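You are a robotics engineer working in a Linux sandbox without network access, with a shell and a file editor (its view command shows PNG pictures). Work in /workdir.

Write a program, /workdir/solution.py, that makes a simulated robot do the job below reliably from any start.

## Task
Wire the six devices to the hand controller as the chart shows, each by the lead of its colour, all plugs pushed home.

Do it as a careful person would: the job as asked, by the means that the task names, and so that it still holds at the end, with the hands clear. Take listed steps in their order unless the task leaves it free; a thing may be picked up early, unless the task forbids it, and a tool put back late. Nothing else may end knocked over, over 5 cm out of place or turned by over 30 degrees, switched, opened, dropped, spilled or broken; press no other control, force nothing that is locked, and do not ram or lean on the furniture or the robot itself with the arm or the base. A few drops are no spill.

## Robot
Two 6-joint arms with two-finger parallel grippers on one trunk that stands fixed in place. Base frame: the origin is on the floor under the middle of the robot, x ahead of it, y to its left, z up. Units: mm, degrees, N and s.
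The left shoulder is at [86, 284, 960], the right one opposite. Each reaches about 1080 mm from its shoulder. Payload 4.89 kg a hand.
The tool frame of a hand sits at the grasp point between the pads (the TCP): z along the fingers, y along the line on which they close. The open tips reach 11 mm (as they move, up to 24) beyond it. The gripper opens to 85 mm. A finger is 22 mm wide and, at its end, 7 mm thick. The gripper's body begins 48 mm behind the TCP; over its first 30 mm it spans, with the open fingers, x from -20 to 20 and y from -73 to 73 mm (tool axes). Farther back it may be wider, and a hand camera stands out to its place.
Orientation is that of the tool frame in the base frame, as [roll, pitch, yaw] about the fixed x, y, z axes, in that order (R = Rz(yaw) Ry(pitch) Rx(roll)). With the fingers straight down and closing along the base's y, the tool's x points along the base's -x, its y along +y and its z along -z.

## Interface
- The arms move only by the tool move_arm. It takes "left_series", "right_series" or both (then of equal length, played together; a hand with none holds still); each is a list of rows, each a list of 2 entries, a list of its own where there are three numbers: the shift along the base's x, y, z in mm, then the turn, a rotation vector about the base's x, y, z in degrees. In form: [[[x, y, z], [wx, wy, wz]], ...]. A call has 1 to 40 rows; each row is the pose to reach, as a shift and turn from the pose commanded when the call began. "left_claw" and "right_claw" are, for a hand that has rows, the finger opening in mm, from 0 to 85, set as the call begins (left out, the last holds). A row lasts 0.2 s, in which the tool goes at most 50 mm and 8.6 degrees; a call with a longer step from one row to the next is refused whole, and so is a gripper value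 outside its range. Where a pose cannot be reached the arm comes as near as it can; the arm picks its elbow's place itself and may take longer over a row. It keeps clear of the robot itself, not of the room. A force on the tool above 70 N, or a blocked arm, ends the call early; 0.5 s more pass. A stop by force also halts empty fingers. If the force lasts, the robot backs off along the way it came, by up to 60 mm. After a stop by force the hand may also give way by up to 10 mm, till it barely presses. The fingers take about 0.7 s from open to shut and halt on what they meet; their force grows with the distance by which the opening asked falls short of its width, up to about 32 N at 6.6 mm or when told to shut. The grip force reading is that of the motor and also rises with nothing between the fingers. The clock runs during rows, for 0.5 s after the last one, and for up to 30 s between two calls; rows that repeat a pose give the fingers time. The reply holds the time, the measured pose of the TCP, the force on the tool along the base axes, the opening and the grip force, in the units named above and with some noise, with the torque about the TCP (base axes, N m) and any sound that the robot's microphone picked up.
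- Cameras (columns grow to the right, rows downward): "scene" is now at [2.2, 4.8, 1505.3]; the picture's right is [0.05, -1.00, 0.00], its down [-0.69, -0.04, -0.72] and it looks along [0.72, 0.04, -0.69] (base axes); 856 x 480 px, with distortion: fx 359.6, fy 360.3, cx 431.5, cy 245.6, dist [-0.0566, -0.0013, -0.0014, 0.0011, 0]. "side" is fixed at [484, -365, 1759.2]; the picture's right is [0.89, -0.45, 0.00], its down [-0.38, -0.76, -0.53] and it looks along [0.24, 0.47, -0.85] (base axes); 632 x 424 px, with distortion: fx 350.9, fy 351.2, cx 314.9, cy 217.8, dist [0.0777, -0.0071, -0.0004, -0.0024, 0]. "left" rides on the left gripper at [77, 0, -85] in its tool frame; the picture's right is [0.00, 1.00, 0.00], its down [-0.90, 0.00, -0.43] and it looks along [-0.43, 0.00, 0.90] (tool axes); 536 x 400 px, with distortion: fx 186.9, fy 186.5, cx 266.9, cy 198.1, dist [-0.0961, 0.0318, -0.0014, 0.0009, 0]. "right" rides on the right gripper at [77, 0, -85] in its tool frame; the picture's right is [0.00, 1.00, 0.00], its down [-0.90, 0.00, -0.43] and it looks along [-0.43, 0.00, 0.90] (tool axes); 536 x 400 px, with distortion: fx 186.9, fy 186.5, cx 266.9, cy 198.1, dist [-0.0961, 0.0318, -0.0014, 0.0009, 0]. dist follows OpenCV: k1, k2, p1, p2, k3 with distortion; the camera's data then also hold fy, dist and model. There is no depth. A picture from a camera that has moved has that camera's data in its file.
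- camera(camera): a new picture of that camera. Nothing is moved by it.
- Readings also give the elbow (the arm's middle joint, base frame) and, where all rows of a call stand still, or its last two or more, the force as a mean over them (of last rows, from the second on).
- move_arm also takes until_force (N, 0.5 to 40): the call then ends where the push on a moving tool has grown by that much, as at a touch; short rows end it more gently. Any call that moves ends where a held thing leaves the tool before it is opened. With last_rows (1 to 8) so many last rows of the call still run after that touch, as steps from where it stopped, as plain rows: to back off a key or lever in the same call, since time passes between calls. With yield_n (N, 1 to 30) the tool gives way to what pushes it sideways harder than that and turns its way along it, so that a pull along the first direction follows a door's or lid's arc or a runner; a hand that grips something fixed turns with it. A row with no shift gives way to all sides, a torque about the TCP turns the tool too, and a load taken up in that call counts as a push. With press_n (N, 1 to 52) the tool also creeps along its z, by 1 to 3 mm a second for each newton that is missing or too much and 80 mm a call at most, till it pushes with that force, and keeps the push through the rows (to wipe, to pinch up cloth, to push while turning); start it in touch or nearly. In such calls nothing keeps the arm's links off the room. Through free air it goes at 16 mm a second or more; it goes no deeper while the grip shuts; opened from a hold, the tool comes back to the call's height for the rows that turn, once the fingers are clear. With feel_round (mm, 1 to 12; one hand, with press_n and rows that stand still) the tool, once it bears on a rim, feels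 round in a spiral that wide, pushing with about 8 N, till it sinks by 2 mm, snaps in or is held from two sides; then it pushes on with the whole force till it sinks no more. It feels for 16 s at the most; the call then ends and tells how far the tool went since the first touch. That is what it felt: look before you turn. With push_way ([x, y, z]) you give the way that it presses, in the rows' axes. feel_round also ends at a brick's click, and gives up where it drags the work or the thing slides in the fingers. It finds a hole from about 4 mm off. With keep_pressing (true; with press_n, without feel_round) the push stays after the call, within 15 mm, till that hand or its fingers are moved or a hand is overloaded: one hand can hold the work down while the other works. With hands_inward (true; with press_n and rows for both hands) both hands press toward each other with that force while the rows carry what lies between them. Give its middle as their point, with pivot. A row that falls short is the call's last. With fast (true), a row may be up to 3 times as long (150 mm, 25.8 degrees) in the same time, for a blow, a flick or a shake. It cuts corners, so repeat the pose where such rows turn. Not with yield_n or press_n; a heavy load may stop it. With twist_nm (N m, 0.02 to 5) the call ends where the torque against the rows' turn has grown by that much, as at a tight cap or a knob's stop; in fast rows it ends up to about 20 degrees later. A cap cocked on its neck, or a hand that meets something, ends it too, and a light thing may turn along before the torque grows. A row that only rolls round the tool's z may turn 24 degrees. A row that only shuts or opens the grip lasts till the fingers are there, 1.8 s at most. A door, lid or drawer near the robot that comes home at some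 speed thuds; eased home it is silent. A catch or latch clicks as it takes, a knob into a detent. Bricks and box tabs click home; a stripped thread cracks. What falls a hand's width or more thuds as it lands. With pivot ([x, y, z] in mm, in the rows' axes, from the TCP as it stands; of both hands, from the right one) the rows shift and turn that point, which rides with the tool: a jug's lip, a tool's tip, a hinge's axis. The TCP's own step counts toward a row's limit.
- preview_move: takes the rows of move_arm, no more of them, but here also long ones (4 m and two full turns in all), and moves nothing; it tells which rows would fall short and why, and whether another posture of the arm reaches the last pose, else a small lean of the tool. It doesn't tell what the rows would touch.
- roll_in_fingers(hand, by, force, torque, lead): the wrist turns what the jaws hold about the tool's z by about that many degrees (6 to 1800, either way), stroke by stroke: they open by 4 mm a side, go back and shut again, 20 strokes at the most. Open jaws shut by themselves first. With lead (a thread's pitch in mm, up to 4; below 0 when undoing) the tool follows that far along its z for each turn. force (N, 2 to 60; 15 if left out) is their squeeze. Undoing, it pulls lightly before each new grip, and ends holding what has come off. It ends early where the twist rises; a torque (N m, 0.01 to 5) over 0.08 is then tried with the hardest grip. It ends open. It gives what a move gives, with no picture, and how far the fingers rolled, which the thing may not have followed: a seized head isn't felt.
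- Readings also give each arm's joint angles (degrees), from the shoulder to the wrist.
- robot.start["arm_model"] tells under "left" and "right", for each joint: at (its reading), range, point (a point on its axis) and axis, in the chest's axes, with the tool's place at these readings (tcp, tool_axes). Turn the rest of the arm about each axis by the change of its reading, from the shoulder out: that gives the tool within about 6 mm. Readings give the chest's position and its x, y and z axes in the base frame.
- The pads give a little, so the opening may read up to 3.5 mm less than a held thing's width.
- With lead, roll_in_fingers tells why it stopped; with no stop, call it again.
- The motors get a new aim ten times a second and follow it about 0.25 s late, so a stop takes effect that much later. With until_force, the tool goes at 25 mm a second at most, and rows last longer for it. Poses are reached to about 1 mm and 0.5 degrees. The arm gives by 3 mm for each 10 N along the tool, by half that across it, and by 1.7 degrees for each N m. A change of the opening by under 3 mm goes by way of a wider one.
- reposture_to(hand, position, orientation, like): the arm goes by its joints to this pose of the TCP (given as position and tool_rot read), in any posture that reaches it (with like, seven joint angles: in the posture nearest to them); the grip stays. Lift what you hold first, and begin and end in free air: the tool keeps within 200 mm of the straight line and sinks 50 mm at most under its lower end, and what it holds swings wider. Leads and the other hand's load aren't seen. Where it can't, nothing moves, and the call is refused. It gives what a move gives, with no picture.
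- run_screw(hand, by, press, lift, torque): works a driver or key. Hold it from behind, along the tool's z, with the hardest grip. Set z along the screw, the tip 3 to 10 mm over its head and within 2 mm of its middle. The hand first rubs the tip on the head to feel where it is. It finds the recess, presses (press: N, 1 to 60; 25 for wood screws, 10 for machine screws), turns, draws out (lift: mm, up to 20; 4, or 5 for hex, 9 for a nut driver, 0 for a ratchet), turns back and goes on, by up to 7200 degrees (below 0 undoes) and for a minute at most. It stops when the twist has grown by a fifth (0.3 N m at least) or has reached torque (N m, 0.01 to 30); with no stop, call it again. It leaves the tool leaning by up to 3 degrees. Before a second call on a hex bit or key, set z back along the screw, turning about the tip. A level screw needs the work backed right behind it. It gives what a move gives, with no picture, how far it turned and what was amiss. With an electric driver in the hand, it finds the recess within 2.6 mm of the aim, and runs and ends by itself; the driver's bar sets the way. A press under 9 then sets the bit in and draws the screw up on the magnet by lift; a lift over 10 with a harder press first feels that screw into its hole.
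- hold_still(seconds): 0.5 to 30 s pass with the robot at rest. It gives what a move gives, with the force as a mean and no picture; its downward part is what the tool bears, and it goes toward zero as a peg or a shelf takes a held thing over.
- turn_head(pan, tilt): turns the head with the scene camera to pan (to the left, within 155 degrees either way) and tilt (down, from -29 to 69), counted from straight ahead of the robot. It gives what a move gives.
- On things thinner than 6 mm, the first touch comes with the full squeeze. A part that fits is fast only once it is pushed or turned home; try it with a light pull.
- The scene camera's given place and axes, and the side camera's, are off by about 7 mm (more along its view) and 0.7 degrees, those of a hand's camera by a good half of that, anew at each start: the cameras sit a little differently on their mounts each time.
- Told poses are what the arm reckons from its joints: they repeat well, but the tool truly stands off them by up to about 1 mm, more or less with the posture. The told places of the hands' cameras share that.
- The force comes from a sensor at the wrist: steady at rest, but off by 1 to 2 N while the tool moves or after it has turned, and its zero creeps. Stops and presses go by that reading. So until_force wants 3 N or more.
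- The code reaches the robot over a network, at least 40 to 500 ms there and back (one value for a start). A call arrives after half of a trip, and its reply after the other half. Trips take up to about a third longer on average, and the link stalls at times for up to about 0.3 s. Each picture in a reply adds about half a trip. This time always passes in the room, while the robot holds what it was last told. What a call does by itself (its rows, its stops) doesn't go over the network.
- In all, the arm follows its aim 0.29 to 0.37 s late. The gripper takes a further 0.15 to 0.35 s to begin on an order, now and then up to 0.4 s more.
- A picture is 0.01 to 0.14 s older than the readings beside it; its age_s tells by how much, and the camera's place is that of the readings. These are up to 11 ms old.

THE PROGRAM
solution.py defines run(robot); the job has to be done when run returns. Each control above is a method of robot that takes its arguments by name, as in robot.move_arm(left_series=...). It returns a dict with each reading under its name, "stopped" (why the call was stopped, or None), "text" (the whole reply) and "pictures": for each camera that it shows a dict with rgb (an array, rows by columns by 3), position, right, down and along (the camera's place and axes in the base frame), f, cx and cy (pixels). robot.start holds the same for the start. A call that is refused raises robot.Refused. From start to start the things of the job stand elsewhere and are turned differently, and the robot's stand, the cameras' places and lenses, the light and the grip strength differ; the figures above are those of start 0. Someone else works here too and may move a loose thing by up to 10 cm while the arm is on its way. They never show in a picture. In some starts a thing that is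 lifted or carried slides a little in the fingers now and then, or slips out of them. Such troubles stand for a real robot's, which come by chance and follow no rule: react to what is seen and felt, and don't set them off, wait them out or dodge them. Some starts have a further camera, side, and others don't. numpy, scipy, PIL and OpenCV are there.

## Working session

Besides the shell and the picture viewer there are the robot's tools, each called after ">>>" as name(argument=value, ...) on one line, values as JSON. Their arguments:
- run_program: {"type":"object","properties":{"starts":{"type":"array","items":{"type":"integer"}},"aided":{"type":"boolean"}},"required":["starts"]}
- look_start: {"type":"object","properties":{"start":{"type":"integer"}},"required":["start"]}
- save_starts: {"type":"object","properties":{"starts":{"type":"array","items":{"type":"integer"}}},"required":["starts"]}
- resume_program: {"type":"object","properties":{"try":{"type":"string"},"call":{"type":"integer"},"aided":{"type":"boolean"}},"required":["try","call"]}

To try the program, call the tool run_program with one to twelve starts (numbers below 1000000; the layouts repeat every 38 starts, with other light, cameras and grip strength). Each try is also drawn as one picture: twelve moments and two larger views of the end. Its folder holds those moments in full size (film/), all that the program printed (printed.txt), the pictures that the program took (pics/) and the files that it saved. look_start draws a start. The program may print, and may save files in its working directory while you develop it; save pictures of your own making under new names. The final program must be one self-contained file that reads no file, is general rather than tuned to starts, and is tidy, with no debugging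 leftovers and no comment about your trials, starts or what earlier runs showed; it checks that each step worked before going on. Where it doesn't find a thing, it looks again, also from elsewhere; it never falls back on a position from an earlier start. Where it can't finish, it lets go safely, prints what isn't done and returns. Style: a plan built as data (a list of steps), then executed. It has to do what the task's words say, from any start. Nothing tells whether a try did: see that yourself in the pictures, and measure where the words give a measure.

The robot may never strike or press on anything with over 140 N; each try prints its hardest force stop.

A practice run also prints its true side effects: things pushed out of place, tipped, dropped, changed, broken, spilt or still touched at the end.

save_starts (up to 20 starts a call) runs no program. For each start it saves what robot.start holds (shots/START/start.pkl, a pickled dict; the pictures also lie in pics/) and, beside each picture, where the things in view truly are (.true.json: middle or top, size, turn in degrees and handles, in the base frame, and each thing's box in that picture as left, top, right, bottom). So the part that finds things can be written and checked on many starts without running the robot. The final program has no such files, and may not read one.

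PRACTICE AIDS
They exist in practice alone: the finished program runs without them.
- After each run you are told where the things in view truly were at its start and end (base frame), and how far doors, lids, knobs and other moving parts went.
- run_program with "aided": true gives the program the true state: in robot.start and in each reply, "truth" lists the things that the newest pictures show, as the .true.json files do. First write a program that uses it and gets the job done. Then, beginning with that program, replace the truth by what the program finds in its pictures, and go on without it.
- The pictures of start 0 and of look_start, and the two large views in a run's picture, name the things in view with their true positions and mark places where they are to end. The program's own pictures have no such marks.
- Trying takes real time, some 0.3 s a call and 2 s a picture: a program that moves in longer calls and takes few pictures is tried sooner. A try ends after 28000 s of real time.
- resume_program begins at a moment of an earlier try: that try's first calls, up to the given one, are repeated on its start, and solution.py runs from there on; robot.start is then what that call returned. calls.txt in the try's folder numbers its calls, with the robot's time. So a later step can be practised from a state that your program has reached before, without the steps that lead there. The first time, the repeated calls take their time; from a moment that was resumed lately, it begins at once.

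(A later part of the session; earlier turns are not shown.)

```bash
cd /workdir && cat src/d_arm.py src/e_grip.py
```

```text
# ---------------------------------------------------------------- the arms

FINGER_REACH = 23.5             # from the TCP to the tips of nearly shut fingers
FINGERS_DOWN = np.diag([-1.0, 1.0, -1.0])
CAMERA_BODY = ((38, 100), (-22, 22), (-115, -70))
HIGH = 175.0                    # fingertips at this height pass over the rig


@dataclass(frozen=True)
class Pose:
    """A hand's pose: the point between its fingertips, its heading, its forward lean and its tilt to the right."""
    tip: np.ndarray
    yaw: float = 0.0
    lean: float = 0.0
    tilt: float = 0.0

    @property
    def angles(self):
        return np.array([self.yaw, self.lean, self.tilt])

    @property
    def axes(self):
        return Rotation.from_euler("ZXY", (self.yaw, self.tilt, -self.lean), degrees=True).as_matrix() @ FINGERS_DOWN

    @property
    def tcp(self):
        return self.tip - FINGER_REACH * self.axes[:, 2]

    def moved(self, shift):
        return replace(self, tip=self.tip + shift)

    def at_height(self, z):
        return self.moved(Z * (z - self.tip[2]))

    def toward(self, other, share):
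        return Pose(self.tip + share * (other.tip - self.tip), *(self.angles + share * (other.angles - self.angles)))

    def rig_gap(self, opening):
        """The least distance between the hand and the rig."""
        return rig_distance(hand_points(round(opening)) @ self.axes.T + self.tcp).min()


def pose(x, y, z, yaw=0.0, lean=0.0):
    return Pose(np.array([x, y, z], float), yaw, lean)


@functools.lru_cache
def hand_points(opening):
    """Points all over the gripper and its camera, in the tool's frame."""
    return np.vstack([np.linspace(a, b, 5) for part in gripper_parts(opening) + [corners(CAMERA_BODY)]
                      for a, b in itertools.combinations(part, 2)])


class Link:
    """The robot's controls, with a record of the plugs' sounds: a snap going home, a pop coming out."""

    def __init__(self, robot):
        self.robot, self.sounds = robot, []

    def call(self, control, **arguments):
        try:
            reply = getattr(self.robot, control)(**arguments)
        except self.robot.Refused as refusal:
            raise Setback(f"{control} was refused: {refusal}") from refusal
        for line in re.findall(r"^heard.*", reply["text"], re.MULTILINE):
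            self.sounds += re.findall(r"snap|pop", line)
        return reply

    def picture(self, camera):
        return self.call("camera", camera=camera)["pictures"][camera]


class Arm:
    """One arm, moved through poses in the rig's frame."""

    def __init__(self, link, name):
        self.link, self.name, self.side = link, name, SIDE[name]
        self.frame = Frame(Z * TABLE_HEIGHT, 0.0)
        self.mount = np.zeros(6)
        self.reply = link.robot.start
        self.shoulder = np.add(self.reply["arm_model"][name]["point"][0], self.reply["chest position"])
        self.commanded = self.measured()

    def measured(self):
        """The TCP's place and the tool's axes in the base frame."""
        rot = Rotation.from_euler("xyz", self.reply[self.name + "_tool_rot"], degrees=True)
        return np.array(self.reply[self.name + "_position"], float), rot.as_matrix()

    def as_pose(self, place, axes):
        axes = self.frame.axes.T @ axes
        yaw, tilt, back = Rotation.from_matrix(axes @ FINGERS_DOWN).as_euler("ZXY", degrees=True)
        return Pose(self.frame.from_base(place) + FINGER_REACH * axes[:, 2], yaw, -back, tilt)

    @property
    def aim(self):
        return self.as_pose(*self.commanded)

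    @property
    def pose(self):
        return self.as_pose(*self.measured())

    @property
    def force(self):
        return self.frame.axes.T @ self.reply[self.name + "_contact_force"]

    @property
    def opening(self):
        return self.reply[self.name + "_gripper_width"]

    @property
    def holding(self):
        return self.reply[self.name + "_finger_force"] > 10 and self.opening > 2

    def reserve(self, target):
        """How much farther the arm could stretch and the hand could turn at this pose; negative beyond that."""
        axes = self.frame.axes @ target.axes
        wrist = self.frame.to_base(target.tcp) - 242 * axes[:, 2] - self.shoulder
        swing = np.degrees(np.arctan2(wrist[1], wrist[0]) + self.side * np.arcsin(min(134 / np.hypot(*wrist[:2]), 1)))
        ahead, across = turn(swing).T[:2]
        link = np.cross(axes[:, 2], across)
        end = wrist - 100 * link / np.linalg.norm(link)
        turned = max(abs(target.yaw), abs(target.yaw + self.frame.yaw - swing))
        return 817 - np.hypot(end @ ahead, end[2]), 160 - turned

    def can_take(self, target, opening, margin=0.0):
        """Whether the arm reaches this pose, with the hand clear of the rig."""
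        stretch, turning = self.reserve(target)
        return stretch > 12 + margin and turning > margin and target.rig_gap(opening) > 2 + margin

    def nearest(self, target):
        """The pose, drawn toward the shoulder as far as needed to reach it."""
        inward = (self.frame.from_base(self.shoulder) - target.tip) * (1, 1, 0)
        while self.reserve(target)[0] < 8:
            target = target.moved(4 * inward / np.linalg.norm(inward))
        return target

    def go(self, *targets, claw=None, step=40.0, settle=1, slack=25.0, **options):
        """Move through the targets in straight lines; returns why it was stopped, if it was.

        Rows count from the robot's own aim, which touches shift. So wherever the hand has come
        to rest, its measured pose is taken as that aim.
        """
        path, last = [], self.aim
        for target in targets:
            swing = abs(target.angles - last.angles).sum()
            count = int(max(np.linalg.norm(target.tip - last.tip) / step, swing / 7.0)) + 1
            path += [self.nearest(last.toward(target, k / count)) for k in range(1, count + 1)]
            last = target
        path += [self.nearest(last)] * settle
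        if claw is not None:
            options[self.name + "_claw"] = float(claw)
        for first in range(0, len(path), 24):
            place, axes = self.commanded
            aims = [(self.frame.to_base(p.tcp), self.frame.axes @ p.axes) for p in path[first:first + 24]]
            rows = [[(p - place).tolist(), Rotation.from_matrix(r @ axes.T).as_rotvec(degrees=True).tolist()]
                    for p, r in aims]
            self.reply = self.link.call("move_arm", **{self.name + "_series": rows}, **options)
            if self.reply["stopped"]:
                self.commanded = self.measured()
                return self.reply["stopped"]
            self.commanded = aims[-1]
            short = np.linalg.norm(self.measured()[0] - self.commanded[0])
            if short > 15:
                self.commanded = self.measured()
            if short > slack:
                return "it fell short of its aim"
        if settle > 1:
            self.commanded = self.measured()
        return None

    def move(self, *targets, **options):
        """Like go, for moves through free air."""
        stopped = self.go(*targets, **options)
        if stopped:
            raise Setback(f"the {self.name} hand was stopped: {stopped}")

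    def travel(self, target, claw=None):
        """Take the empty hand up, over everything and down to the target."""
        here = self.aim
        if here.tip[2] < HIGH - 1:
            self.move(here.at_height(HIGH), settle=0)
        self.move(target.at_height(max(target.tip[2], HIGH)), target, claw=claw, settle=2)

    def park(self):
        place = self.frame.from_base((520, 390 * self.side, 1110))
        self.travel(Pose(place, -self.frame.yaw), claw=85)

    def picture(self):
        return self.link.picture(self.name)

    def look(self):
        return Sight(View(self.picture(), self.frame, self.mount), self.pose, self.opening)


# ---------------------------------------------------------------- handling a plug

LANE, CARRY = -70.0, 110.0      # plugs are carried along this x, at this height
HANG = 450.0                    # from this height a lead hangs free
LANDING_X = (-85, -60, -100)    # a hanging lead is laid out along one of these lines,
SPAN = 275.0                    # its plugs this far apart
HOVER = 65.0                    # fingertip height for the close look at a plug
SNAG = 7.0                      # a pull that means a cable is caught; a seated plug stands more
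PUSH = 17.0                     # sends a plug home
ROCKING = (3, 6, 9, 0, -3, -6)  # changes of lean that free a plug wedged in its socket


def seated_plug(socket):
    return Plug(COLOUR_OF[socket], SOCKETS[socket] - X * BODY / 2, 0.0)


@dataclass(frozen=True)
class Grip:
    """How a hand holds a plug: by its sides, leaning from its tail or, reversed, from its tip."""
    arm: Arm
    lean: float
    reverse: bool = False
    clearance: float = 1.5      # of the fingertips over the plug's underside
    on_edge: bool = False       # the plug stood on its narrow side

    def pose_for(self, plug):
        rise = self.clearance + 11 * abs(np.sin(np.radians(self.lean))) - plug.shape.height / 2
        tip = plug.centre + turn(plug.yaw) @ (-1, 0, rise)
        return Pose(tip, wrap(plug.yaw + 180 * self.reverse), self.lean)

    def suits(self, plug, margin=0.0):
        return self.arm.can_take(self.pose_for(plug), plug.shape.width + 14, margin)

    def holds(self, colour):
        shape = SHAPES[colour]
        return self.arm.holding and self.arm.opening > (shape.height if self.on_edge else shape.width) - 2.5

    def examine(self, plug):
        """The plug's exact pose from a close picture, and that picture."""
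        self.arm.travel(self.pose_for(plug).at_height(HOVER), claw=plug.shape.width + 14)
        sight = self.arm.look()
        fits = Patch(sight, plug.colour, plug.centre).readings(plug) + sight.plugs(plug.colour, around=plug.centre)
        fits = [replace(fit, score=fit.score + 0.15 * fit.is_like(plug)) for fit in fits]
        fits = [fit.flat() for fit in distinct(fits) if fit.score > 0.5]
        if not fits:
            raise Setback(f"the {plug.colour} plug is not where it was seen")
        return min(fits, key=lambda fit: distance(fit.centre, plug.centre)), sight

    def close_on(self, plug):
        """Come down on the plug from over it and shut the fingers; returns the grip as it was made."""
        arm, hold = self.arm, self.pose_for(plug)
        arm.move(hold.at_height(arm.aim.tip[2]), hold.moved(Z * 25), step=25, settle=2)
        if arm.go(hold, step=4, settle=2, until_force=7) and arm.pose.tip[2] > hold.tip[2] + 1.5:
            raise Setback(f"something is in the way of the fingers at the {plug.colour} plug")
        arm.go(claw=0, settle=4)
        for on_edge, width in ((False, plug.shape.width), (True, plug.shape.height)):
            if abs(arm.opening - width) < 1.0:
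                return replace(self, on_edge=on_edge, clearance=self.clearance + arm.pose.tip[2] - hold.tip[2])
        raise Setback(f"the grip on the {plug.colour} plug reads {arm.opening:.1f} mm")

    def take_along(self, plug, *targets, **options):
        """Move through free air with the plug, and make sure that it is still held."""
        self.arm.move(*targets, **options)
        if not self.holds(plug.colour):
            raise Setback(f"the {plug.colour} plug slipped out")

    def carry(self, plug):
        """Lift the held plug and take it round the rig's front to over this pose."""
        here, there = self.arm.aim, self.pose_for(plug)
        if here.tip[2] < CARRY - 5:
            inward = Y * np.clip(there.tip[1] - here.tip[1], -25, 25) * (here.tip[0] < LANE + 30)
            self.take_along(plug, here.moved(Z * 15), here.moved(inward).at_height(CARRY), step=10,
                            settle=0, until_force=SNAG)
        route = []
        if here.tip[0] > LANE + 30:
            route.append(replace(here.toward(there, 0.4), tip=np.array([LANE, here.tip[1], CARRY])))
        if there.tip[0] > LANE:
            route.append(replace(there, tip=np.array([LANE, there.tip[1], CARRY])))
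        self.take_along(plug, *route, there.at_height(CARRY), step=25)

    def back_away(self):
        """Draw the hand back to the lane if it is low before the sockets."""
        here = self.arm.aim
        if here.tip[2] < CARRY and here.tip[0] > LANE and abs(here.tip[1]) < BOARD[1][1]:
            self.arm.move(here.moved(X * (LANE - here.tip[0]) + Z * 30), step=10, settle=0)

    def hoist(self, goal, landing):
        """Lift the whole lead clear, then lay it out from the landing toward the held plug's goal."""
        here = self.arm.aim
        x, y, _ = goal.centre - landing
        yaw = 90 * round(np.degrees(np.arctan2(y, x)) / 90)

        def over(spread, height):
            return self.pose_for(replace(goal, centre=landing + turn(yaw) @ (spread, 0, height), yaw=yaw))

        top = replace(here, tip=np.array([min(here.tip[0], 60), here.tip[1], HANG]))
        if here.tip[0] < LANE + 30:
            top = top.moved(Y * (landing[1] - here.tip[1]) / 2)
        front = replace(top.toward(over(0, HANG), 0.5), tip=np.array([LANE, top.tip[1], HANG]))
        self.take_along(goal, here.moved(Z * 60), top, step=20, settle=0, slack=80, until_force=SNAG)
        self.take_along(goal, front, over(30, HANG), step=20, settle=3)
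        self.take_along(goal, over(30, 370), over(100, 290), over(190, 180), step=15)

    def lay(self, plug):
        """Come down from over this pose until the held plug lies there, and let go."""
        hold = self.pose_for(plug)
        self.arm.move(hold.at_height(CARRY), hold.moved(Z * 20), step=25, settle=2)
        self.arm.go(hold.moved(Z * 0.5), step=4, until_force=6)
        self.release()

    def tip_over(self, attempt):
        """Lay a plug that stands on edge flat: hold it by its top, tilt and let go. False if there is no room."""
        arm = self.arm
        high = arm.aim.at_height(14)
        tilted = [replace(high, tilt=tilt) for tilt in (50, -50) if arm.can_take(replace(high, tilt=tilt), 25)]
        if not tilted:
            return False
        low = sorted(tilted, key=lambda low: -low.rig_gap(25))[attempt % len(tilted)]
        arm.go(claw=arm.opening + 8, settle=3)
        arm.move(high, step=3)
        arm.go(claw=0, settle=3)
        arm.move(high.moved(Z * 25), low.moved(Z * 25), step=15, settle=2)
        arm.go(low, step=2, until_force=4)
        arm.go(arm.aim.moved(Z * 2), claw=arm.opening + 6, settle=4)
        away = arm.aim.moved(-25 * low.axes[:, 2] * (1, 1, 0.3))
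        arm.move(away, step=5, settle=0)
        arm.move(away.at_height(80), replace(away.at_height(110), tilt=0))
        return True

    def release(self):
        arm = self.arm
        arm.go(claw=arm.opening + 13, settle=3)
        arm.go(arm.aim.moved(-30 * arm.aim.axes[:, 2]), step=15, settle=0)

    def insert(self, socket, swerve=0.0):
        """Take the held plug to the socket, push it home and let go.

        With swerve it comes down that far to the left, and so sweeps aside a cable in the way.
        """
        arm, plug = self.arm, seated_plug(socket)
        home = self.pose_for(plug)
        gap = X * (plug.shape.tip + 7)
        self.carry(replace(plug, centre=plug.centre - gap + (-4, swerve, 0)))
        self.take_along(plug, home.moved((-4, swerve, 15) - gap), home.moved(-gap - X * 4), step=15, settle=2)
        self.take_along(plug, home.moved(-gap), step=4, settle=2)
        before = len(arm.link.sounds)
        if not any("snap" in arm.link.sounds[before:] for _ in self.pushes(socket)) or not self.is_fast():
            self.draw_out(socket)
            raise Setback(f"the plug did not go home in {socket}")
        self.release()

    def pushes(self, socket):
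        """One push after another for as long as more are asked for: straight, feeling for the hole, rocking."""
        arm, plug, mouth = self.arm, seated_plug(socket), SOCKETS[socket] + X * 3
        home = self.pose_for(plug)
        press = dict(settle=3, press_n=PUSH, push_way=(arm.frame.axes @ X).tolist())
        yield arm.go(home.moved(X * 12), step=2, until_force=PUSH)
        entered = arm.pose.tip[0] > home.tip[0] - plug.shape.tip + 5
        for feel in (False, True) if entered else (True,):
            if feel:
                yield arm.go(feel_round=5, **press)
            for change in ROCKING:
                here, lean = arm.aim, self.lean + change
                rocked = Pose(mouth + turn(-here.yaw, lean - here.lean) @ (here.tip - mouth), 0, lean)
                if self.holds(plug.colour) and arm.can_take(rocked, arm.opening, -2):
                    yield arm.go(rocked, **press)

    def is_fast(self):
        """Whether the held plug stands a light pull; it is pushed home again afterwards."""
        arm, before = self.arm, len(self.arm.link.sounds)
        arm.go(settle=3)
        rest, place = arm.force[0], arm.aim
        arm.go(place.moved(-X * 2.5), settle=3)
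        fast = arm.force[0] - rest > 1.5 and "pop" not in arm.link.sounds[before:]
        arm.go(place.moved(X * 8), step=2, until_force=12)
        return fast

    def draw_out(self, socket):
        """Pull the held plug straight out of the socket and clear of the rig."""
        arm, before = self.arm, len(self.arm.link.sounds)
        out = self.pose_for(seated_plug(socket)).moved(-X * 30)
        arm.go(arm.aim.moved(-X * 18), out, step=3, settle=2)
        del arm.link.sounds[before:]
```

```bash
cd /workdir && cat src/f_job.py src/y_dev.py
```

```text
# ---------------------------------------------------------------- the job

# A port is filled before a device's cable comes to hang over it.
ORDER = ("TOUCH", "TOUCH READER", "FORCE", "FORCE SENSOR", "LIGHT", "RING LIGHT",
         "POWER", "POWER SUPPLY", "WRIST", "PALM", "PALM CAMERA", "WRIST CAMERA")
SWERVES = (0, 0, 25, -25)
STATIONS = [(-40, 0), (-40, 300), (-40, -300), (110, 400), (110, -400), (-40, 480), (-40, -480)]
HEAD_POSES = (None, (0, 45), (-20, 40), (20, 40))
PINCH = 22.0                    # opening of the fingers before they pinch a cable
PATIENCE = 4                    # moves on a lead's second plug before the lead is laid out anew


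class Job:
    """The two hands at the rig, and what is known of the leads."""

    def __init__(self, robot):
        self.link = Link(robot)
        self.arms = {name: Arm(self.link, name) for name in SIDE}
        self.working = None
        self.seated = set()
        self.failures = dict.fromkeys(SOCKETS, 0)
        self.last_seen, self.side = {}, {}
        self.overview = None
        self.misses = {colour: [] for colour in CHART}      # places where a plug could not be used
        self.layings = dict.fromkeys(CHART, 0)
        self.moves = dict.fromkeys(CHART, 0)                # since the lead was last laid out

    def use(self, arm):
        """Give the room to this arm."""
        if self.working not in (None, arm):
            self.working.park()
        self.working = arm
        return arm

    def open_sockets(self, colour):
        return [socket for socket in CHART[colour] if socket not in self.seated]

    def anchor(self, colour):
        """The socket that holds one end of a half-finished lead."""
        return next((socket for socket in CHART[colour] if socket in self.seated), None)

    def loose_colours(self):
        return [colour for colour in CHART if self.open_sockets(colour)]

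    # -------- looking

    def find_rig(self, attempt):
        if HEAD_POSES[attempt]:
            self.link.call("turn_head", pan=HEAD_POSES[attempt][0], tilt=HEAD_POSES[attempt][1])
        frame = spot_rig(self.link.picture("scene"))
        if frame is None:
            raise Setback("the controller is not seen")
        for arm in self.arms.values():
            arm.frame = frame

    def measure_rig(self, name, attempt):
        """Fix the rig's place, as this arm reckons it, and its camera's mount by the sockets' holes."""
        arm = self.use(self.arms[name])
        s, aside = arm.side, (0, 30, -30)[attempt] * Y
        arm.travel(pose(-30, 40 * s, HIGH, 0, 35).moved(aside), claw=85)
        picture = arm.picture()
        view = View(picture, arm.frame)
        blue = blueness(view, grid(np.arange(-150, -20, 5), np.arange(-200, 200, 5), 0))
        frame, covered = fit_controller(picture, arm.frame, blue, unhidden(view, arm.pose, arm.opening))
        if covered < 0.5:
            raise Setback(f"the {name} hand does not see the controller")
        arm.frame, mount, pictures = frame, np.zeros(6), []
        for x, y, z, yaw, lean in ((-10, 0, 125, 0, 35), (-25, -40, 80, 0, 25), (-25, 70, 80, 0, 25),
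                                   (-30, 70, 95, -40, 35), (-30, 10, 95, 35, 35), (-40, 30, 70, 0, 45),
                                   (-30, 30, 130, 0, 15)):
            arm.move(pose(x, y * s, z, yaw * s, lean).moved(aside), settle=2)
            pictures.append(arm.picture())
        for reach in (8, 3, 2):
            frame, mount = adjust(pictures, frame, mount, reach)
        arm.frame, arm.mount = frame, mount

    def look_at(self, place):
        """A picture from high over this place on the table."""
        x, y = np.clip(place[0], -60, 120), np.clip(place[1], -500, 500)
        arm = self.working if self.working and abs(y) < 60 else self.arms["left" if y > 0 else "right"]
        self.use(arm).travel(pose(x, y, HIGH, 0, 15 if x > 50 else 5), claw=85)
        return arm.look()

    def survey(self, name, attempt):
        """Note where the leads lie on this arm's side."""
        for station in STATIONS:
            if station[1] * SIDE[name] > 0:
                sight = self.look_at(np.add(station, (20 * attempt, 0)))
                for colour in CHART:
                    plugs = [plug for plug in sight.plugs(colour) if plug.score > 0.68][:2]
                    if len(plugs) > len(self.last_seen.get(colour, [])):
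                        self.last_seen[colour] = [plug.centre for plug in plugs]

    def missed(self, plug):
        return sum(distance(plug.centre, place) < 15 for place in self.misses[plug.colour])

    def find(self, colour):
        """A lead's loose plugs, the handiest first: looked for where they should be, then all over."""
        anchor, count = self.anchor(colour), len(self.open_sockets(colour))
        hint = np.mean(self.last_seen.get(colour, [np.zeros(3)]), axis=0)
        found, sights = [], {}
        for place in [hint + X * 15] + sorted(STATIONS, key=lambda station: distance(station, hint)):
            if anchor and distance(place, SOCKETS[anchor]) > CABLE + 100:
                continue
            sight = self.look_at(place)
            for plug in sight.plugs(colour):
                if not anchor or distance(plug.tail, seated_plug(anchor).tail) < CABLE + 25:
                    found.append(plug)
                    sights[id(plug)] = sight
            found = distinct(found)
            if sum(plug.score > 0.68 and self.missed(plug) < 2 for plug in found) >= count:
                break

        found = sorted(found, key=lambda plug: self.missed(plug) >= 2)[:count]
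        if not found:
            return []
        self.last_seen[colour] = [plug.centre for plug in found]
        if not anchor:
            self.side[colour] = 1 if sum(plug.centre[1] for plug in found) > 0 else -1
        side = self.side[colour]

        def merit(plug):
            """A lead lies out best from the plug from which it curls toward its own side of the table."""
            curl = sum(other.centre - plug.centre for other in found) @ turn(plug.yaw)[:, 1] * side
            crowding = sights[id(plug)].crowding(plug.centre, plug.yaw, plug.shape.width, self.loose_colours())
            return plug.score + 0.2 * (curl > 0) - crowding - 0.25 * self.missed(plug)

        found = sorted(found, key=merit, reverse=True)
        self.overview = sights[id(found[0])]
        return found

    # -------- choosing

    def grips(self, plug, socket=None, margin=0.0):
        """The grips that can take up this plug, best first; with a socket, also put it in there."""
        arms = sorted(self.arms.values(), key=lambda arm: -arm.side * plug.centre[1])
        if not self.anchor(plug.colour):        # only that arm can lay the lead out on its side
            arms = [arm for arm in arms if arm.side == self.side[plug.colour]]
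        leans = (20, 26, 32, 12) if socket else (20, 26, 32, 10, 0, -12)
        for reverse in (False,) if socket else (False, True):
            for lean, arm in itertools.product(leans, arms):
                grip = Grip(arm, lean, reverse)
                if (socket is None or grip.suits(seated_plug(socket))) and grip.suits(plug, margin):
                    yield grip

    def best_spot(self, spots, penalty, usable):
        """Of these poses for a plug, the usable one with most room and least penalty."""
        colour = spots[0].colour
        room = self.overview.room([other for other in self.loose_colours() if other != colour])
        loops = [sorted(SOCKETS[socket][1] for socket in CHART[other])
                 for other in CHART if not self.open_sockets(other)]

        def cost(spot):
            places = np.array([spot.along(d) for d in (-35, -22, -10, 0, 12, 25)])
            apart = min([max(low - y, y - high) for low, high in loops for y in places[:, 1]], default=99)
            return penalty(spot) - min(on_map(room, places).min(), 28) - min(apart, 80) / 2

        spot = next(filter(usable, sorted(spots, key=cost)), None)
        if spot is None:
            raise Setback(f"there is no place to lay the {colour} plug")
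        return spot

    # -------- acting

    def take(self, grip, plug):
        """Look closely at the plug and close the hand on it; returns the grip as it was made."""
        self.use(grip.arm)
        self.misses[plug.colour].append(plug.centre)
        plug, sight = grip.examine(plug)
        if sight.crowding(plug.centre, plug.yaw, plug.shape.width, CHART) > 0.06:
            grip = replace(grip, clearance=4.5)
        if not grip.suits(plug, margin=-1.5):
            raise Setback(f"the {plug.colour} plug can't be gripped as it lies")
        grip = grip.close_on(plug)
        self.misses[plug.colour].pop()
        return grip

    def lay_out(self, grip, goal, landing):
        """Hoist a loose lead, which untwists it, and let its other plug come down at the landing."""
        colour = goal.colour
        self.last_seen[colour], self.misses[colour], self.moves[colour] = [landing], [], 0
        self.layings[colour] += 1
        grip.hoist(goal, landing)

    def plug_in(self, grip, socket):
        """Seat the held plug, or else lay it down again."""
        plug = seated_plug(socket)
        try:
            if not self.anchor(plug.colour):
                x = LANDING_X[self.layings[plug.colour] % len(LANDING_X)]
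                self.lay_out(grip, plug, np.array([x, plug.centre[1] + SPAN * grip.arm.side, 0]))
            grip.insert(socket, SWERVES[self.failures[socket] % len(SWERVES)])
        except Setback as setback:
            self.failures[socket] += 1
            if not grip.holds(plug.colour):
                raise
            print(f"{socket}: {setback}")
            self.put_down(grip, socket)
        else:
            self.seated.add(socket)

    def put_down(self, grip, socket):
        """Lay the held plug on clear table, its cable stretched, so that a hand can take it to the socket."""
        colour = COLOUR_OF[socket]
        anchor, side = self.anchor(colour), self.side[colour]

        def spots(xs, ys, yaws):
            return [Plug(colour, np.array([x, side * y, SHAPES[colour].height / 2]), side * yaw)
                    for x, y, yaw in itertools.product(xs, ys, yaws)]

        def usable(spot):
            return grip.suits(spot) and any(self.grips(spot, socket, 10))

        def strain(spot):
            reach = np.linalg.norm(spot.tail - seated_plug(anchor).tail)
            return (max(reach - SPAN, 0) + abs(reach - 240) / 5 + abs(spot.yaw - 70 * side) / 6
                    + abs(spot.centre[0] - LANDING_X[0]) / 8)

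        if anchor:
            spot = self.best_spot(spots((-115, -100, -85, -70), range(-90, 400, 15), (35, 70, 100)), strain, usable)
            grip.carry(spot)
            self.last_seen[colour] = [spot.centre]
        else:
            choices = spots((130, 160), range(320, 510, 15), (0,)) + spots((-85, -70), range(0, 210, 15), (-90,))
            spot = self.best_spot(choices, lambda spot: -spot.centre[0] / 10, usable)
            grip.back_away()
            self.lay_out(grip, spot, spot.along(40 - SPAN) * (1, 1, 0))
            self.last_seen[colour].append(spot.centre)
        grip.lay(spot)

    def drag(self, plug, socket):
        """Draw a plug that can't be gripped into the open by its cable."""
        self.overview = self.look_at(plug.tail)
        arm, colours = self.working, self.loose_colours()
        holds = [Pose(np.r_[place[:2], 0.8], wrap(2 * yaw) / 2) for place, yaw in self.overview.cable(plug)]
        holds = [hold for hold in holds[3:] if arm.can_take(hold, PINCH, 3)][:8]
        if not holds:
            raise Setback(f"neither the {plug.colour} plug nor its cable can be gripped")
        hold = min(holds, key=lambda hold: self.overview.crowding(hold.tip, hold.yaw, 10, colours))
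        spots = [replace(plug, centre=plug.centre + (x, y, 0))
                 for x in range(-150, 61, 15) for y in range(-90, 91, 15) if np.hypot(x, y) > 40]

        def usable(spot):
            end = hold.moved(spot.centre - plug.centre)
            way = np.linspace(plug.centre, spot.centre, 6)
            return (min(end.tip[0], spot.centre[0]) > -140 and abs(spot.centre[1]) < 560
                    and rig_distance(way).min() > min(rig_distance(plug.centre) - 1, 15)
                    and arm.can_take(end, PINCH) and any(self.grips(spot, socket, 10)))

        spot = self.best_spot(spots, lambda spot: distance(spot.centre, plug.centre) / 6, usable)
        arm.travel(hold.at_height(25), claw=PINCH)
        arm.go(hold, step=3, settle=2, until_force=5)
        arm.go(claw=0, settle=4)
        if not 1.5 < arm.opening < 5.5:
            raise Setback(f"the grip on the {plug.colour} cable reads {arm.opening:.1f} mm")
        end = hold.moved(spot.centre - plug.centre)
        arm.go(hold.moved(Z * 8), end.moved(Z * 8), end.moved(Z), step=8, until_force=SNAG)
        arm.go(claw=PINCH, settle=3)
        self.last_seen[plug.colour] = [spot.centre]

    def grip_seated(self, socket):
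        """Close a hand on the plug in this socket, the hand from its lead's side if that reaches."""
        plug = seated_plug(socket)
        grip = min(self.grips(plug, socket), key=lambda grip: grip.arm.side != self.side[plug.colour])
        self.use(grip.arm).travel(grip.pose_for(plug).at_height(CARRY + 20), claw=plug.shape.width + 14)
        return grip.close_on(plug)

    def start_over(self, colour):
        """Take a half-finished lead out of its socket, lay it out anew and plug it in again."""
        anchor = self.anchor(colour)
        grip = self.grip_seated(anchor)
        grip.draw_out(anchor)
        self.seated.remove(anchor)
        self.side[colour] = grip.arm.side
        grip.back_away()
        self.plug_in(grip, CHART[colour][0])

    def advance(self, colour):
        """Make the next move toward having this lead in its sockets."""
        socket, anchor = self.open_sockets(colour)[0], self.anchor(colour)
        self.moves[colour] += 1
        plugs = [] if anchor and self.moves[colour] > PATIENCE else self.find(colour)
        untried = [plug for plug in plugs if self.missed(plug) < 2]
        for goal, plug in itertools.product((socket, None), untried):
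            for grip in self.grips(plug, goal):
                grip = self.take(grip, plug)
                if grip.on_edge and grip.tip_over(self.moves[colour]):
                    return self.misses[colour].append(plug.centre)
                return self.plug_in(grip, socket) if goal and not grip.on_edge else self.put_down(grip, socket)
        for plug in sorted(plugs, key=lambda plug: (self.missed(plug), plug.centre[0])):
            self.misses[colour].append(plug.centre)
            return self.drag(plug, socket if abs(plug.yaw) < 135 else None)
        if not anchor:
            raise Setback(f"no {colour} plug is seen")
        return self.start_over(colour)

    def let_go(self):
        """Set down whatever the working hand still holds."""
        arm = self.working
        if arm and arm.holding:
            here = arm.aim
            if here.tip[2] > 20 and not any(distance(here.tip, seated_plug(s).centre) < 8 for s in self.seated):
                there = Pose(np.array([LANE, here.tip[1], max(here.tip[2], 60)]), 75 * arm.side, 20)
                arm.go(there, there.moved(Y * arm.side * there.tip[2] / 3).at_height(30), step=15, until_force=SNAG)
                arm.go(arm.aim.at_height(6), step=6, until_force=6)
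            arm.go(claw=arm.opening + 13, settle=3)

    def fill(self, socket, attempt):
        """One move toward having a plug in this socket; False while there is more to do."""
        if socket not in self.seated:
            self.advance(COLOUR_OF[socket])
        return socket in self.seated

    def empty_sockets(self):
        """The sockets that should be filled and whose holes show."""
        empty = set()
        for y in (130, 0, -130):
            arm = self.use(self.arms["left" if y > 0 else "right"])
            arm.travel(pose(-10, y, 140, 0, 30), claw=85)
            view = View(arm.picture(), arm.frame, arm.mount)
            empty |= {socket for socket in self.seated
                      if abs(SOCKETS[socket][1] - y) < 100 and find_hole(view, socket, 2) is not None}
        return empty

    def inspect(self, always, attempt):
        """See that the plugs are still in; after a pop that no empty socket explains, press each home."""
        popped = "pop" in self.link.sounds
        if not (popped or always):
            return
        empty = self.empty_sockets()
        self.seated -= empty
        if popped and not empty:
            for socket in sorted(self.seated):
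                grip = self.grip_seated(socket)
                grip.arm.go(grip.arm.aim.moved(X * 14), step=2, until_force=PUSH)
                grip.release()
        self.link.sounds.clear()

    def park(self, attempt):
        for arm in self.arms.values():
            arm.park()
        self.working = None


@dataclass(frozen=True)
class Step:
    """A step of the plan. Its action is given the attempt's number, and returns False to be called again."""
    title: str
    action: object
    attempts: int = 3
    vital: bool = False


def make_plan(job):
    do = functools.partial
    plan = [Step("clearing the view", job.park, vital=True),
            Step("finding the rig", job.find_rig, len(HEAD_POSES), vital=True)]
    for name in SIDE:
        plan += [Step(f"measuring the rig with the {name} hand", do(job.measure_rig, name), vital=True),
                 Step(f"looking over the {name} leads", do(job.survey, name))]
    for _ in range(2):
        for socket in ORDER:
            plan += [Step(f"the {COLOUR_OF[socket]} lead to {socket}", do(job.fill, socket), 12),
                     Step("checking for a pulled plug", do(job.inspect, False))]
        plan.append(Step("checking the sockets", do(job.inspect, True)))
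    return plan


def perform(job, step):
    """Work at a step until it is done or its attempts are used up; whether it is done."""
    for attempt in range(step.attempts):
        try:
            if step.action(attempt) is not False:
                return True
        except Setback as setback:
            print(f"{step.title}: {setback}")
            job.let_go()
    return False


def run(robot):
    job = Job(robot)
    for step in make_plan(job):
        if not perform(job, step) and step.vital:
            break
    perform(job, Step("taking the hands away", job.park))
    left_open = [socket for socket in SOCKETS if socket not in job.seated]
    print("Not done, no plug in: " + ", ".join(left_open) if left_open else "All twelve plugs are home.")


# ---- development logging (not part of the final program)
import pickle as _pk, traceback as _tb
_log = open("log.txt", "w")
_state = dict(n=0, clock=0, data=[])
def LOG(*a):
    print(f"[{_state['n']:03d} {_state['clock']:.0f}]", *a, file=_log, flush=True)
def _f(v):
    if isinstance(v, Plug): return f"<{v.colour} {np.round(v.centre,1).tolist()} y{v.yaw:.0f} s{v.score:.2f}>"
    if isinstance(v, Pose): return f"<{np.round(v.tip,1).tolist()} y{v.yaw:.0f} l{v.lean:.0f}{' t%.0f' % v.tilt if abs(v.tilt) > 2 else ''}>"
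    if isinstance(v, Grip): return f"<{v.arm.name} l{v.lean} c{v.clearance:.1f}{' rev' if v.reverse else ''}{' EDGE' if v.on_edge else ''}>"
    if isinstance(v, np.ndarray): return str(np.round(v, 1).tolist())
    if isinstance(v, (list, tuple)): return "[" + ", ".join(_f(x) for x in v[:4]) + "]"
    if isinstance(v, (Sight, Job)) or callable(v): return ""
    return str(v)
def _wrap(cls, name, quiet=False):
    fn = getattr(cls, name)
    def w(*a, **k):
        if not quiet: LOG(">", name, *[_f(x) for x in a])
        try: r = fn(*a, **k)
        except Setback as e:
            if not getattr(e, "logged", 0): LOG("!!", name, e); e.logged = 1
            raise
        if r is not None: LOG("<", name, _f(r))
        if name == "measure_rig":
            arm = a[0].arms[a[1]]; LOG("CAL", arm.name, [float(x) for x in (*arm.frame.origin, arm.frame.yaw, *arm.mount)])
        return r
    setattr(cls, name, w)
for _n in "measure_rig find let_go put_down drag start_over grip_seated".split(): _wrap(Job, _n)
for _n in "best_spot empty_sockets advance inspect".split(): _wrap(Job, _n, True)
for _n in "examine close_on lay insert hoist draw_out tip_over".split(): _wrap(Grip, _n)
_wrap(Grip, "is_fast", True)
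_go = Arm.go
def _go2(self, *t, **k):
    n = len(self.link.sounds); r = _go(self, *t, **k)
    heard = [l for l in self.reply["text"].splitlines() if l.startswith("heard")]
    if r or heard or self.link.sounds[n:] or self.pose.tip[2] < 100 and (k.get("step", 40) < 10 or "claw" in k or k.get("settle") == 3):
        LOG("   go", self.name[0], _f(self.pose), "F", _f(self.force), "w", self.opening, {a: b for a, b in k.items() if a in ("claw", "until_force", "feel_round", "press_n")}, (r or "").split("): ")[-1][:24], *heard)
    if r and "short" in r: LOG(self.reply["text"])
    return r
Arm.go = _go2
def _pic2(self):
    reply = self.link.call("camera", camera=self.name)
    LOG("   pic", self.name, _f(self.pose), "w", self.opening)
    T = []
    for t in reply.get("truth") or []:
        if "plug" in t["name"]:
            c = t["name"].split()[0]; yaw = t["yaw"] + 90 - self.frame.yaw
            p = self.frame.from_base(t["centre"]) + turn(yaw)[:, 0] * (10 - SHAPES[c].tip) / 2
            T.append((c, p, wrap(yaw)))
            if np.linalg.norm(p[:2] - self.pose.tip[:2]) < 30: LOG("      true", c, _f(p), round(wrap(yaw), 1))
    _state["data"].append((_state["n"], self.name, (self.pose.tip, self.pose.yaw, self.pose.lean), self.opening, T))
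    return reply["pictures"][self.name]
Arm.picture = _pic2
class _Spy:
    def __init__(s, r): s._r = r
    def __getattr__(s, n):
        v = getattr(s._r, n)
        if n in ("start", "Refused"): return v
        def w(*a, **k):
            r = v(*a, **k); _state["n"] += 1
            if isinstance(r, dict): _state["clock"] = r.get("clock", _state["clock"])
            return r
        return w
_fill = Job.fill
class _Cap(Exception): pass
_CAP = [1800]
def _fill2(self, socket, attempt):
    todo = socket not in self.seated
    if todo and _state["clock"] > _CAP[0]:
        print("CAP; open:", [s for s in SOCKETS if s not in self.seated]); self.park(0); raise _Cap
    if todo: LOG("== fill", socket, attempt)
    try: return _fill(self, socket, attempt)
    finally:
        if todo and (attempt > 0 or socket not in self.seated): LOG("scene"); self.link.picture("scene")
Job.fill = _fill2
_print = print
_printed = []
def print(*a, **k):
    if "file" in k: return _print(*a, **k)
    LOG("PRINT", *a); _printed.append(1)
    if len(_printed) < 5 or not ":" in str(a[0]) or "Not done" in str(a[0]): _print(*a)
_run = run
def run(robot):
    robot = _Spy(robot)
    try: _run(robot)
    except _Cap: pass
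    except Exception:
        LOG(_tb.format_exc()); print(_tb.format_exc()[-600:])
    robot.camera(camera="scene")
    _pk.dump(_state["data"], open("data.pkl", "wb"))
    print("clock", _state["clock"], "calls", _state["n"])
```

```bash
cd /workdir && ls runs | tail -30; ls tmp; cat tmp/lg.sh; cat tmp/ins.py; cat tmp/hist.py
```

```text
014_start5
014_start8
015_start5
016_start10
016_start11
016_start12
016_start13
016_start15
016_start17
016_start18
016_start21
016_start4
016_start6
016_start7
016_start9
017_start17
018_start17
019_start12
020_start20
020_start22
020_start23
020_start24
020_start25
020_start26
020_start27
020_start29
020_start30
020_start31
020_start32
020_start33
a.png
b.png
ba.py
ba0.pkl
cal.py
cl.py
cl2.py
cross.py
cross2.py
dat.py
drift.py
edge.py
ev.py
ev2.py
ev2.txt
ev2b.txt
explore_head.py
final.py
frames.pkl
geo.py
hist.py
ins.py
land.py
lay.py
lg.sh
m0.png
m12.png
m18.png
m24.png
m30.png
m36.png
m6.png
mock.py
mont.py
pl.py
pp.py
pq.py
reach.py
reach2.py
rect.py
rigs.pkl
rigstat.py
sc.py
scn.py
#!/bin/bash
# lg.sh RUN FROM TO [v]
if [ -n "$4" ]; then awk -F'[][ ]' -v a=$2 -v b=$3 '$2>=a && $2<=b' runs/$1/log.txt | cut -c1-190
else awk -F'[][ ]' -v a=$2 -v b=$3 '$2>=a && $2<=b' runs/$1/log.txt | grep -v "   go \|> find\|> close_on\|PRINT\| scene" | cut -c1-170; fi
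import sys,glob,re,numpy as np
sys.path.insert(0,'/workdir'); import solution as S
tot=0
for run in sorted(r for a in sys.argv[1:] for r in glob.glob('runs/'+a)):
    L=open(run+'/log.txt').read().split('\n'); tz=None
    for i,l in enumerate(L):
        if '> examine' in l:
            c=re.search(r'<(\w+) \[',l)[1]; tr=[x for x in L[i:i+8] if 'true '+c in x]; ex=[x for x in L[i:i+9] if '< examine' in x]
            tz=None
            if tr and ex:
                t=np.array(eval(re.search(r'\[[-\d., ]+\]',tr[0][12:])[0])); m=re.search(r'<\w+ (\[.*?\]) y(-?\d+)',ex[0]); e=np.array(eval(m[1])); d=S.turn(float(m[2])).T@(t-e); tz='dx%.1f dz%.1f'%(d[0],d[2]+.6)
        if '> insert' in l:
            tot+=1; sock=re.search(r'> ([A-Z ]+) -?\d',l[15:])[1]; home=S.SOCKETS[sock][0]-16; out=[]
            for x in L[i+1:i+14]:
                if '== fill' in x or 'draw_out' in x or 'is_fast' in x or '!!' in x: res=x.split('] ')[1][:24]; break
                m=re.search(r'go . <\[(.*?)\] y(-?\d+) l(\d+).*?> F (\[.*?\])',x)
                if m and ('17}' in x or 'feel' in x): p=eval(m[1]); out.append('%s x%+.1f y%+.1f z%+.1f l%s %s'%('feel' if 'feel' in x else 'push',p[0]-home,p[1]-S.SOCKETS[sock][1],p[2]-S.SOCKETS[sock][2],m[3],'SNAP'*('snap' in x)))
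            if not(out and 'SNAP' in out[0] and 'True' in res): print(run[5:].replace('start',''),l.split()[0][1:],sock,re.search(r'c[\d.]+',l)[0],tz,'|',' | '.join(out),'|',res)
print(tot)
"""hist.py RUNGLOB : for each seated plug, when its true place first left home"""
import sys,glob,pickle,numpy as np
sys.path.insert(0,'/workdir')
import solution as S
for run in sorted(r for a in sys.argv[1:] for r in glob.glob('runs/'+a)):
    D=pickle.load(open(run+'/data.pkl','rb')); st={}; ev=[]
    for n,h,p,o,T in D:
        for c,pos,yaw in T:
            for s in S.CHART[c]:
                d=pos-S.seated_plug(s).centre
                if np.linalg.norm(d)<16:
                    home=abs(d[0])<2.2
                    if st.get(s,(True,))[0]!=home: ev.append((n,s,'home' if home else 'OUT',d.round(1).tolist()))
                    st[s]=(home,d)
    print(run[5:],len(st),ev)
```

```bash
cd /workdir && grep -n "insert\|is_fast" runs/020_start31/log.txt | head -60
```

```text
41:[062 130] > insert <left l20 c1.5> TOUCH 0
47:[069 146] < is_fast True
62:[079 166] > insert <left l20 c4.7> TOUCH READER 0
69:[088 195] < is_fast True
86:[102 244] > insert <left l20 c1.7> FORCE 0
92:[109 260] < is_fast True
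108:[120 281] > insert <left l20 c3.5> FORCE SENSOR 0
114:[128 303] < is_fast True
131:[143 355] > insert <right l20 c1.3> LIGHT 0
137:[150 371] < is_fast True
152:[161 395] > insert <right l20 c5.0> RING LIGHT 0
159:[170 418] < is_fast True
174:[184 466] > insert <right l20 c1.7> POWER 0
180:[191 482] < is_fast True
194:[201 502] > insert <right l20 c4.3> POWER SUPPLY 0
200:[209 522] < is_fast True
217:[223 568] > insert <right l20 c1.4> WRIST 0
223:[230 584] < is_fast True
240:[246 639] > insert <left l20 c2.0> PALM 0
246:[253 655] < is_fast True
262:[263 672] > insert <left l20 c1.4> PALM CAMERA 0
268:[271 692] < is_fast True
283:[282 716] > insert <right l20 c1.0> WRIST CAMERA 0
289:[290 736] < is_fast True
```

```bash
cd /workdir && sed -n 30,120p runs/020_start31/log.txt | cut -c1-220
```

```text
[053 88] < find [<green [141.0, 275.2, 6.0] y34 s0.87>, <green [166.0, 335.0, 6.0] y34 s0.85>]
[053 88] > examine <left l20 c1.5> <green [166.0, 335.0, 6.0] y34 s0.85>
[054 92]    go l <[165.7, 334.4, 65.5] y34 l20> F [-3.4, 0.2, 0.8] w 26.4 {'claw': 26} 
[055 92]    pic left <[165.7, 334.4, 65.5] y34 l20> w 26.4
[055 92]       true green [165.5, 336.1, 5.5] 36.1
[055 92] < examine [<green [165.5, 335.3, 6.0] y35 s1.04>, ]
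[055 92] > close_on <left l20 c1.5> <green [165.5, 335.3, 6.0] y35 s1.04>
[057 96]    go l <[164.7, 335.3, 5.2] y35 l20> F [0.6, 0.0, -0.2] w 26.4 {'until_force': 7} 
[058 99]    go l <[164.7, 335.3, 5.3] y35 l20> F [0.6, -0.1, -0.1] w 12.0 {'claw': 0} 
[058 99] < close_on <left l20 c1.5>
[058 99] > hoist <left l20 c1.5> <green [-15.0, -115.0, 32.0] y0 s0.00> [-85.0, 160.0, 0.0]
[062 130] > insert <left l20 c1.5> TOUCH 0
[065 138]    go l <[-37.0, -114.7, 31.5] y0 l20> F [3.7, 0.9, -0.7] w 12.0 {} 
[066 141]    go l <[-16.7, -115.1, 31.7] y-0 l20> F [-1.2, 0.2, -0.2] w 12.0 {'until_force': 17.0} the force on the tool ch heard: snap
[067 143]    go l <[-16.7, -115.1, 31.7] y-0 l20> F [-0.4, 0.1, -0.8] w 12.0 {} 
[068 144]    go l <[-16.7, -115.0, 31.5] y-0 l20> F [4.9, -1.6, -1.9] w 12.0 {} 
[069 146]    go l <[-16.7, -115.0, 31.7] y-0 l20> F [-0.4, 0.3, -0.4] w 12.0 {'until_force': 12} the force on the tool ch
[069 146] < is_fast True
[070 148]    go l <[-16.7, -115.0, 31.7] y-0 l20> F [-0.2, 0.1, 0.1] w 24.8 {'claw': 25.0} 
[071 149] == fill TOUCH READER 0
[071 149] > find  green
[074 154]    pic left <[-60.4, 159.7, 174.1] y-0 l5> w 85.2
[074 154] < find [<green [-77.6, 206.3, 6.0] y100 s0.91>]
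[074 154] > examine <left l20 c1.5> <green [-77.6, 206.3, 6.0] y100 s0.91>
[075 159]    go l <[-76.9, 205.5, 65.1] y100 l20> F [-11.5, -0.1, 1.7] w 26.4 {'claw': 26} 
[076 159]    pic left <[-76.9, 205.5, 65.1] y100 l20> w 26.4
[076 159]       true green [-80.3, 206.0, 10.5] 102.1
[076 159] < examine [<green [-80.2, 209.2, 6.0] y102 s1.08>, ]
[076 159] > close_on <left l20 c4.5> <green [-80.2, 209.2, 6.0] y102 s1.08>
[078 164]    go l <[-79.7, 208.1, 8.5] y102 l20> F [-0.2, -0.0, 0.3] w 26.4 {'until_force': 7} 
[079 166]    go l <[-79.7, 208.1, 8.5] y102 l20> F [-0.2, -0.0, 0.7] w 12.0 {'claw': 0} 
[079 166] < close_on <left l20 c4.7>
[079 166] > insert <left l20 c4.7> TOUCH READER 0
[083 179]    go l <[26.9, -114.0, 87.6] y0 l20> F [11.1, 0.4, -1.9] w 12.0 {} 
[084 182]    go l <[36.1, -114.4, 86.2] y0 l20> F [-2.5, -0.5, 0.5] w 12.0 {'until_force': 17.0} the force on the tool ch
[085 190]    go l <[49.3, -114.1, 82.9] y0 l16> F [-0.4, -0.7, -0.1] w 12.0 {'feel_round': 5, 'press_n': 17.0} it sank and bears again, heard: snap
[086 191]    go l <[42.9, -113.7, 83.0] y-0 l16> F [3.8, -10.6, -1.6] w 12.0 {} 
[087 193]    go l <[40.8, -113.4, 82.7] y-0 l16> F [5.5, -10.9, -1.1] w 12.0 {} 
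[088 195]    go l <[40.8, -113.5, 83.0] y-1 l15> F [0.0, -1.5, -0.5] w 12.0 {'until_force': 12} the force on the tool ch
[088 195] < is_fast True
[089 197]    go l <[40.8, -113.5, 83.0] y-1 l15> F [0.5, -0.1, -0.1] w 24.8 {'claw': 25.0} 
[090 198] == fill FORCE 0
[090 198] > find  blue
[093 203]    pic left <[10.9, 268.0, 175.4] y-0 l5> w 85.2
[093 203]       true blue [7.9, 297.2, 6.5] 33.1
[093 203] < find [<blue [-18.5, 238.6, 7.0] y33 s0.92>, <blue [8.6, 297.2, 7.0] y33 s0.92>]
[093 203] > examine <left l20 c1.5> <blue [8.6, 297.2, 7.0] y33 s0.92>
[094 206]    go l <[6.9, 296.0, 64.6] y33 l20> F [-4.7, 0.1, 1.1] w 30.0 {'claw': 30} 
[095 206]    pic left <[6.9, 296.0, 64.6] y33 l20> w 30.0
[095 206]       true blue [7.9, 297.2, 6.5] 33.1
[095 206] < examine [<blue [8.3, 297.4, 7.0] y33 s1.07>, ]
[095 206] > close_on <left l20 c1.5> <blue [8.3, 297.4, 7.0] y33 s1.07>
[097 211]    go l <[7.3, 297.2, 5.0] y33 l20> F [0.3, 0.1, -0.1] w 30.0 {'until_force': 7} 
[098 213]    go l <[7.4, 297.1, 5.5] y33 l20> F [0.4, 0.5, 0.1] w 16.0 {'claw': 0} 
[098 213] < close_on <left l20 c1.7>
[098 213] > hoist <left l20 c1.7> <blue [-15.0, 115.0, 32.0] y0 s0.00> [-85.0, 390.0, 0.0]
[102 244] > insert <left l20 c1.7> FORCE 0
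[105 251]    go l <[-35.5, 115.0, 30.9] y-0 l20> F [4.2, 0.6, -1.0] w 16.0 {} 
[106 255]    go l <[-16.6, 114.7, 30.8] y0 l19> F [-2.2, -0.3, 1.2] w 16.0 {'until_force': 17.0} the force on the tool ch heard: snap
[107 256]    go l <[-16.6, 114.8, 30.6] y0 l20> F [-0.5, -3.5, -0.4] w 16.0 {} 
[108 258]    go l <[-16.6, 114.8, 30.5] y0 l20> F [5.2, -2.0, -1.1] w 16.0 {} 
[109 260]    go l <[-16.5, 114.7, 30.9] y0 l19> F [-1.1, -0.8, 0.8] w 16.0 {'until_force': 12} the force on the tool ch
[109 260] < is_fast True
[110 262]    go l <[-16.5, 114.7, 31.0] y0 l19> F [0.0, -0.4, -0.1] w 28.8 {'claw': 29.0} 
[111 263] == fill FORCE SENSOR 0
[111 263] > find  blue
[114 267]    pic left <[-59.9, 389.9, 174.7] y-0 l5> w 85.2
[114 267]       true blue [-85.2, 398.1, 9.5] 35.1
[114 267] < find [<blue [-81.7, 398.3, 7.0] y126 s0.88>]
[114 267] > examine <left l20 c1.5> <blue [-81.7, 398.3, 7.0] y126 s0.88>
[116 274]    go l <[-81.3, 397.6, 64.6] y126 l20> F [-13.1, -0.9, 2.2] w 30.4 {'claw': 30} 
[117 274]    pic left <[-81.3, 397.6, 64.6] y126 l20> w 30.4
[117 274]       true blue [-85.2, 398.1, 9.5] 35.1
[117 274] < examine [<blue [-84.2, 399.7, 7.0] y123 s1.00>, ]
[117 274] > close_on <left l20 c1.5> <blue [-84.2, 399.7, 7.0] y123 s1.00>
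[119 279]    go l <[-83.4, 398.8, 6.6] y123 l20> F [-0.2, -0.1, 4.5] w 30.4 {'until_force': 7} 
[120 281]    go l <[-84.1, 398.3, 7.2] y123 l20> F [-1.2, -2.3, 5.2] w 16.0 {'claw': 0} 
[120 281] < close_on <left l20 c3.5>
[120 281] > insert <left l20 c3.5> FORCE SENSOR 0
[124 295]    go l <[27.6, 114.1, 84.9] y-0 l20> F [12.2, 1.3, -1.6] w 16.0 {} 
[125 299]    go l <[46.3, 113.9, 83.1] y0 l19> F [-1.6, -1.0, -1.8] w 16.0 {'until_force': 17.0} the force on the tool ch heard: snap
[126 300]    go l <[46.3, 113.9, 83.2] y0 l19> F [-1.1, -0.9, -7.5] w 16.0 {} 
[127 302]    go l <[46.3, 114.0, 83.2] y0 l19> F [4.2, -2.5, -9.6] w 16.0 {} 
[128 303]    go l <[46.4, 113.9, 83.3] y0 l19> F [-2.2, 0.1, -5.2] w 16.0 {'until_force': 12} the force on the tool ch
[128 303] < is_fast True
[129 306]    go l <[46.4, 114.0, 83.2] y0 l19> F [0.1, 0.1, -0.6] w 28.8 {'claw': 29.0} 
[130 307] == fill LIGHT 0
[130 307] > find  yellow
[134 316]    pic right <[-59.6, -246.0, 175.1] y-0 l5> w 85.2
[134 316]       true yellow [-48.4, -261.6, 4.8] 1.0
[134 316] < find [<yellow [-102.6, -228.9, 6.0] y-1 s0.93>, <yellow [-49.0, -262.2, 6.0] y1 s0.91>]
```

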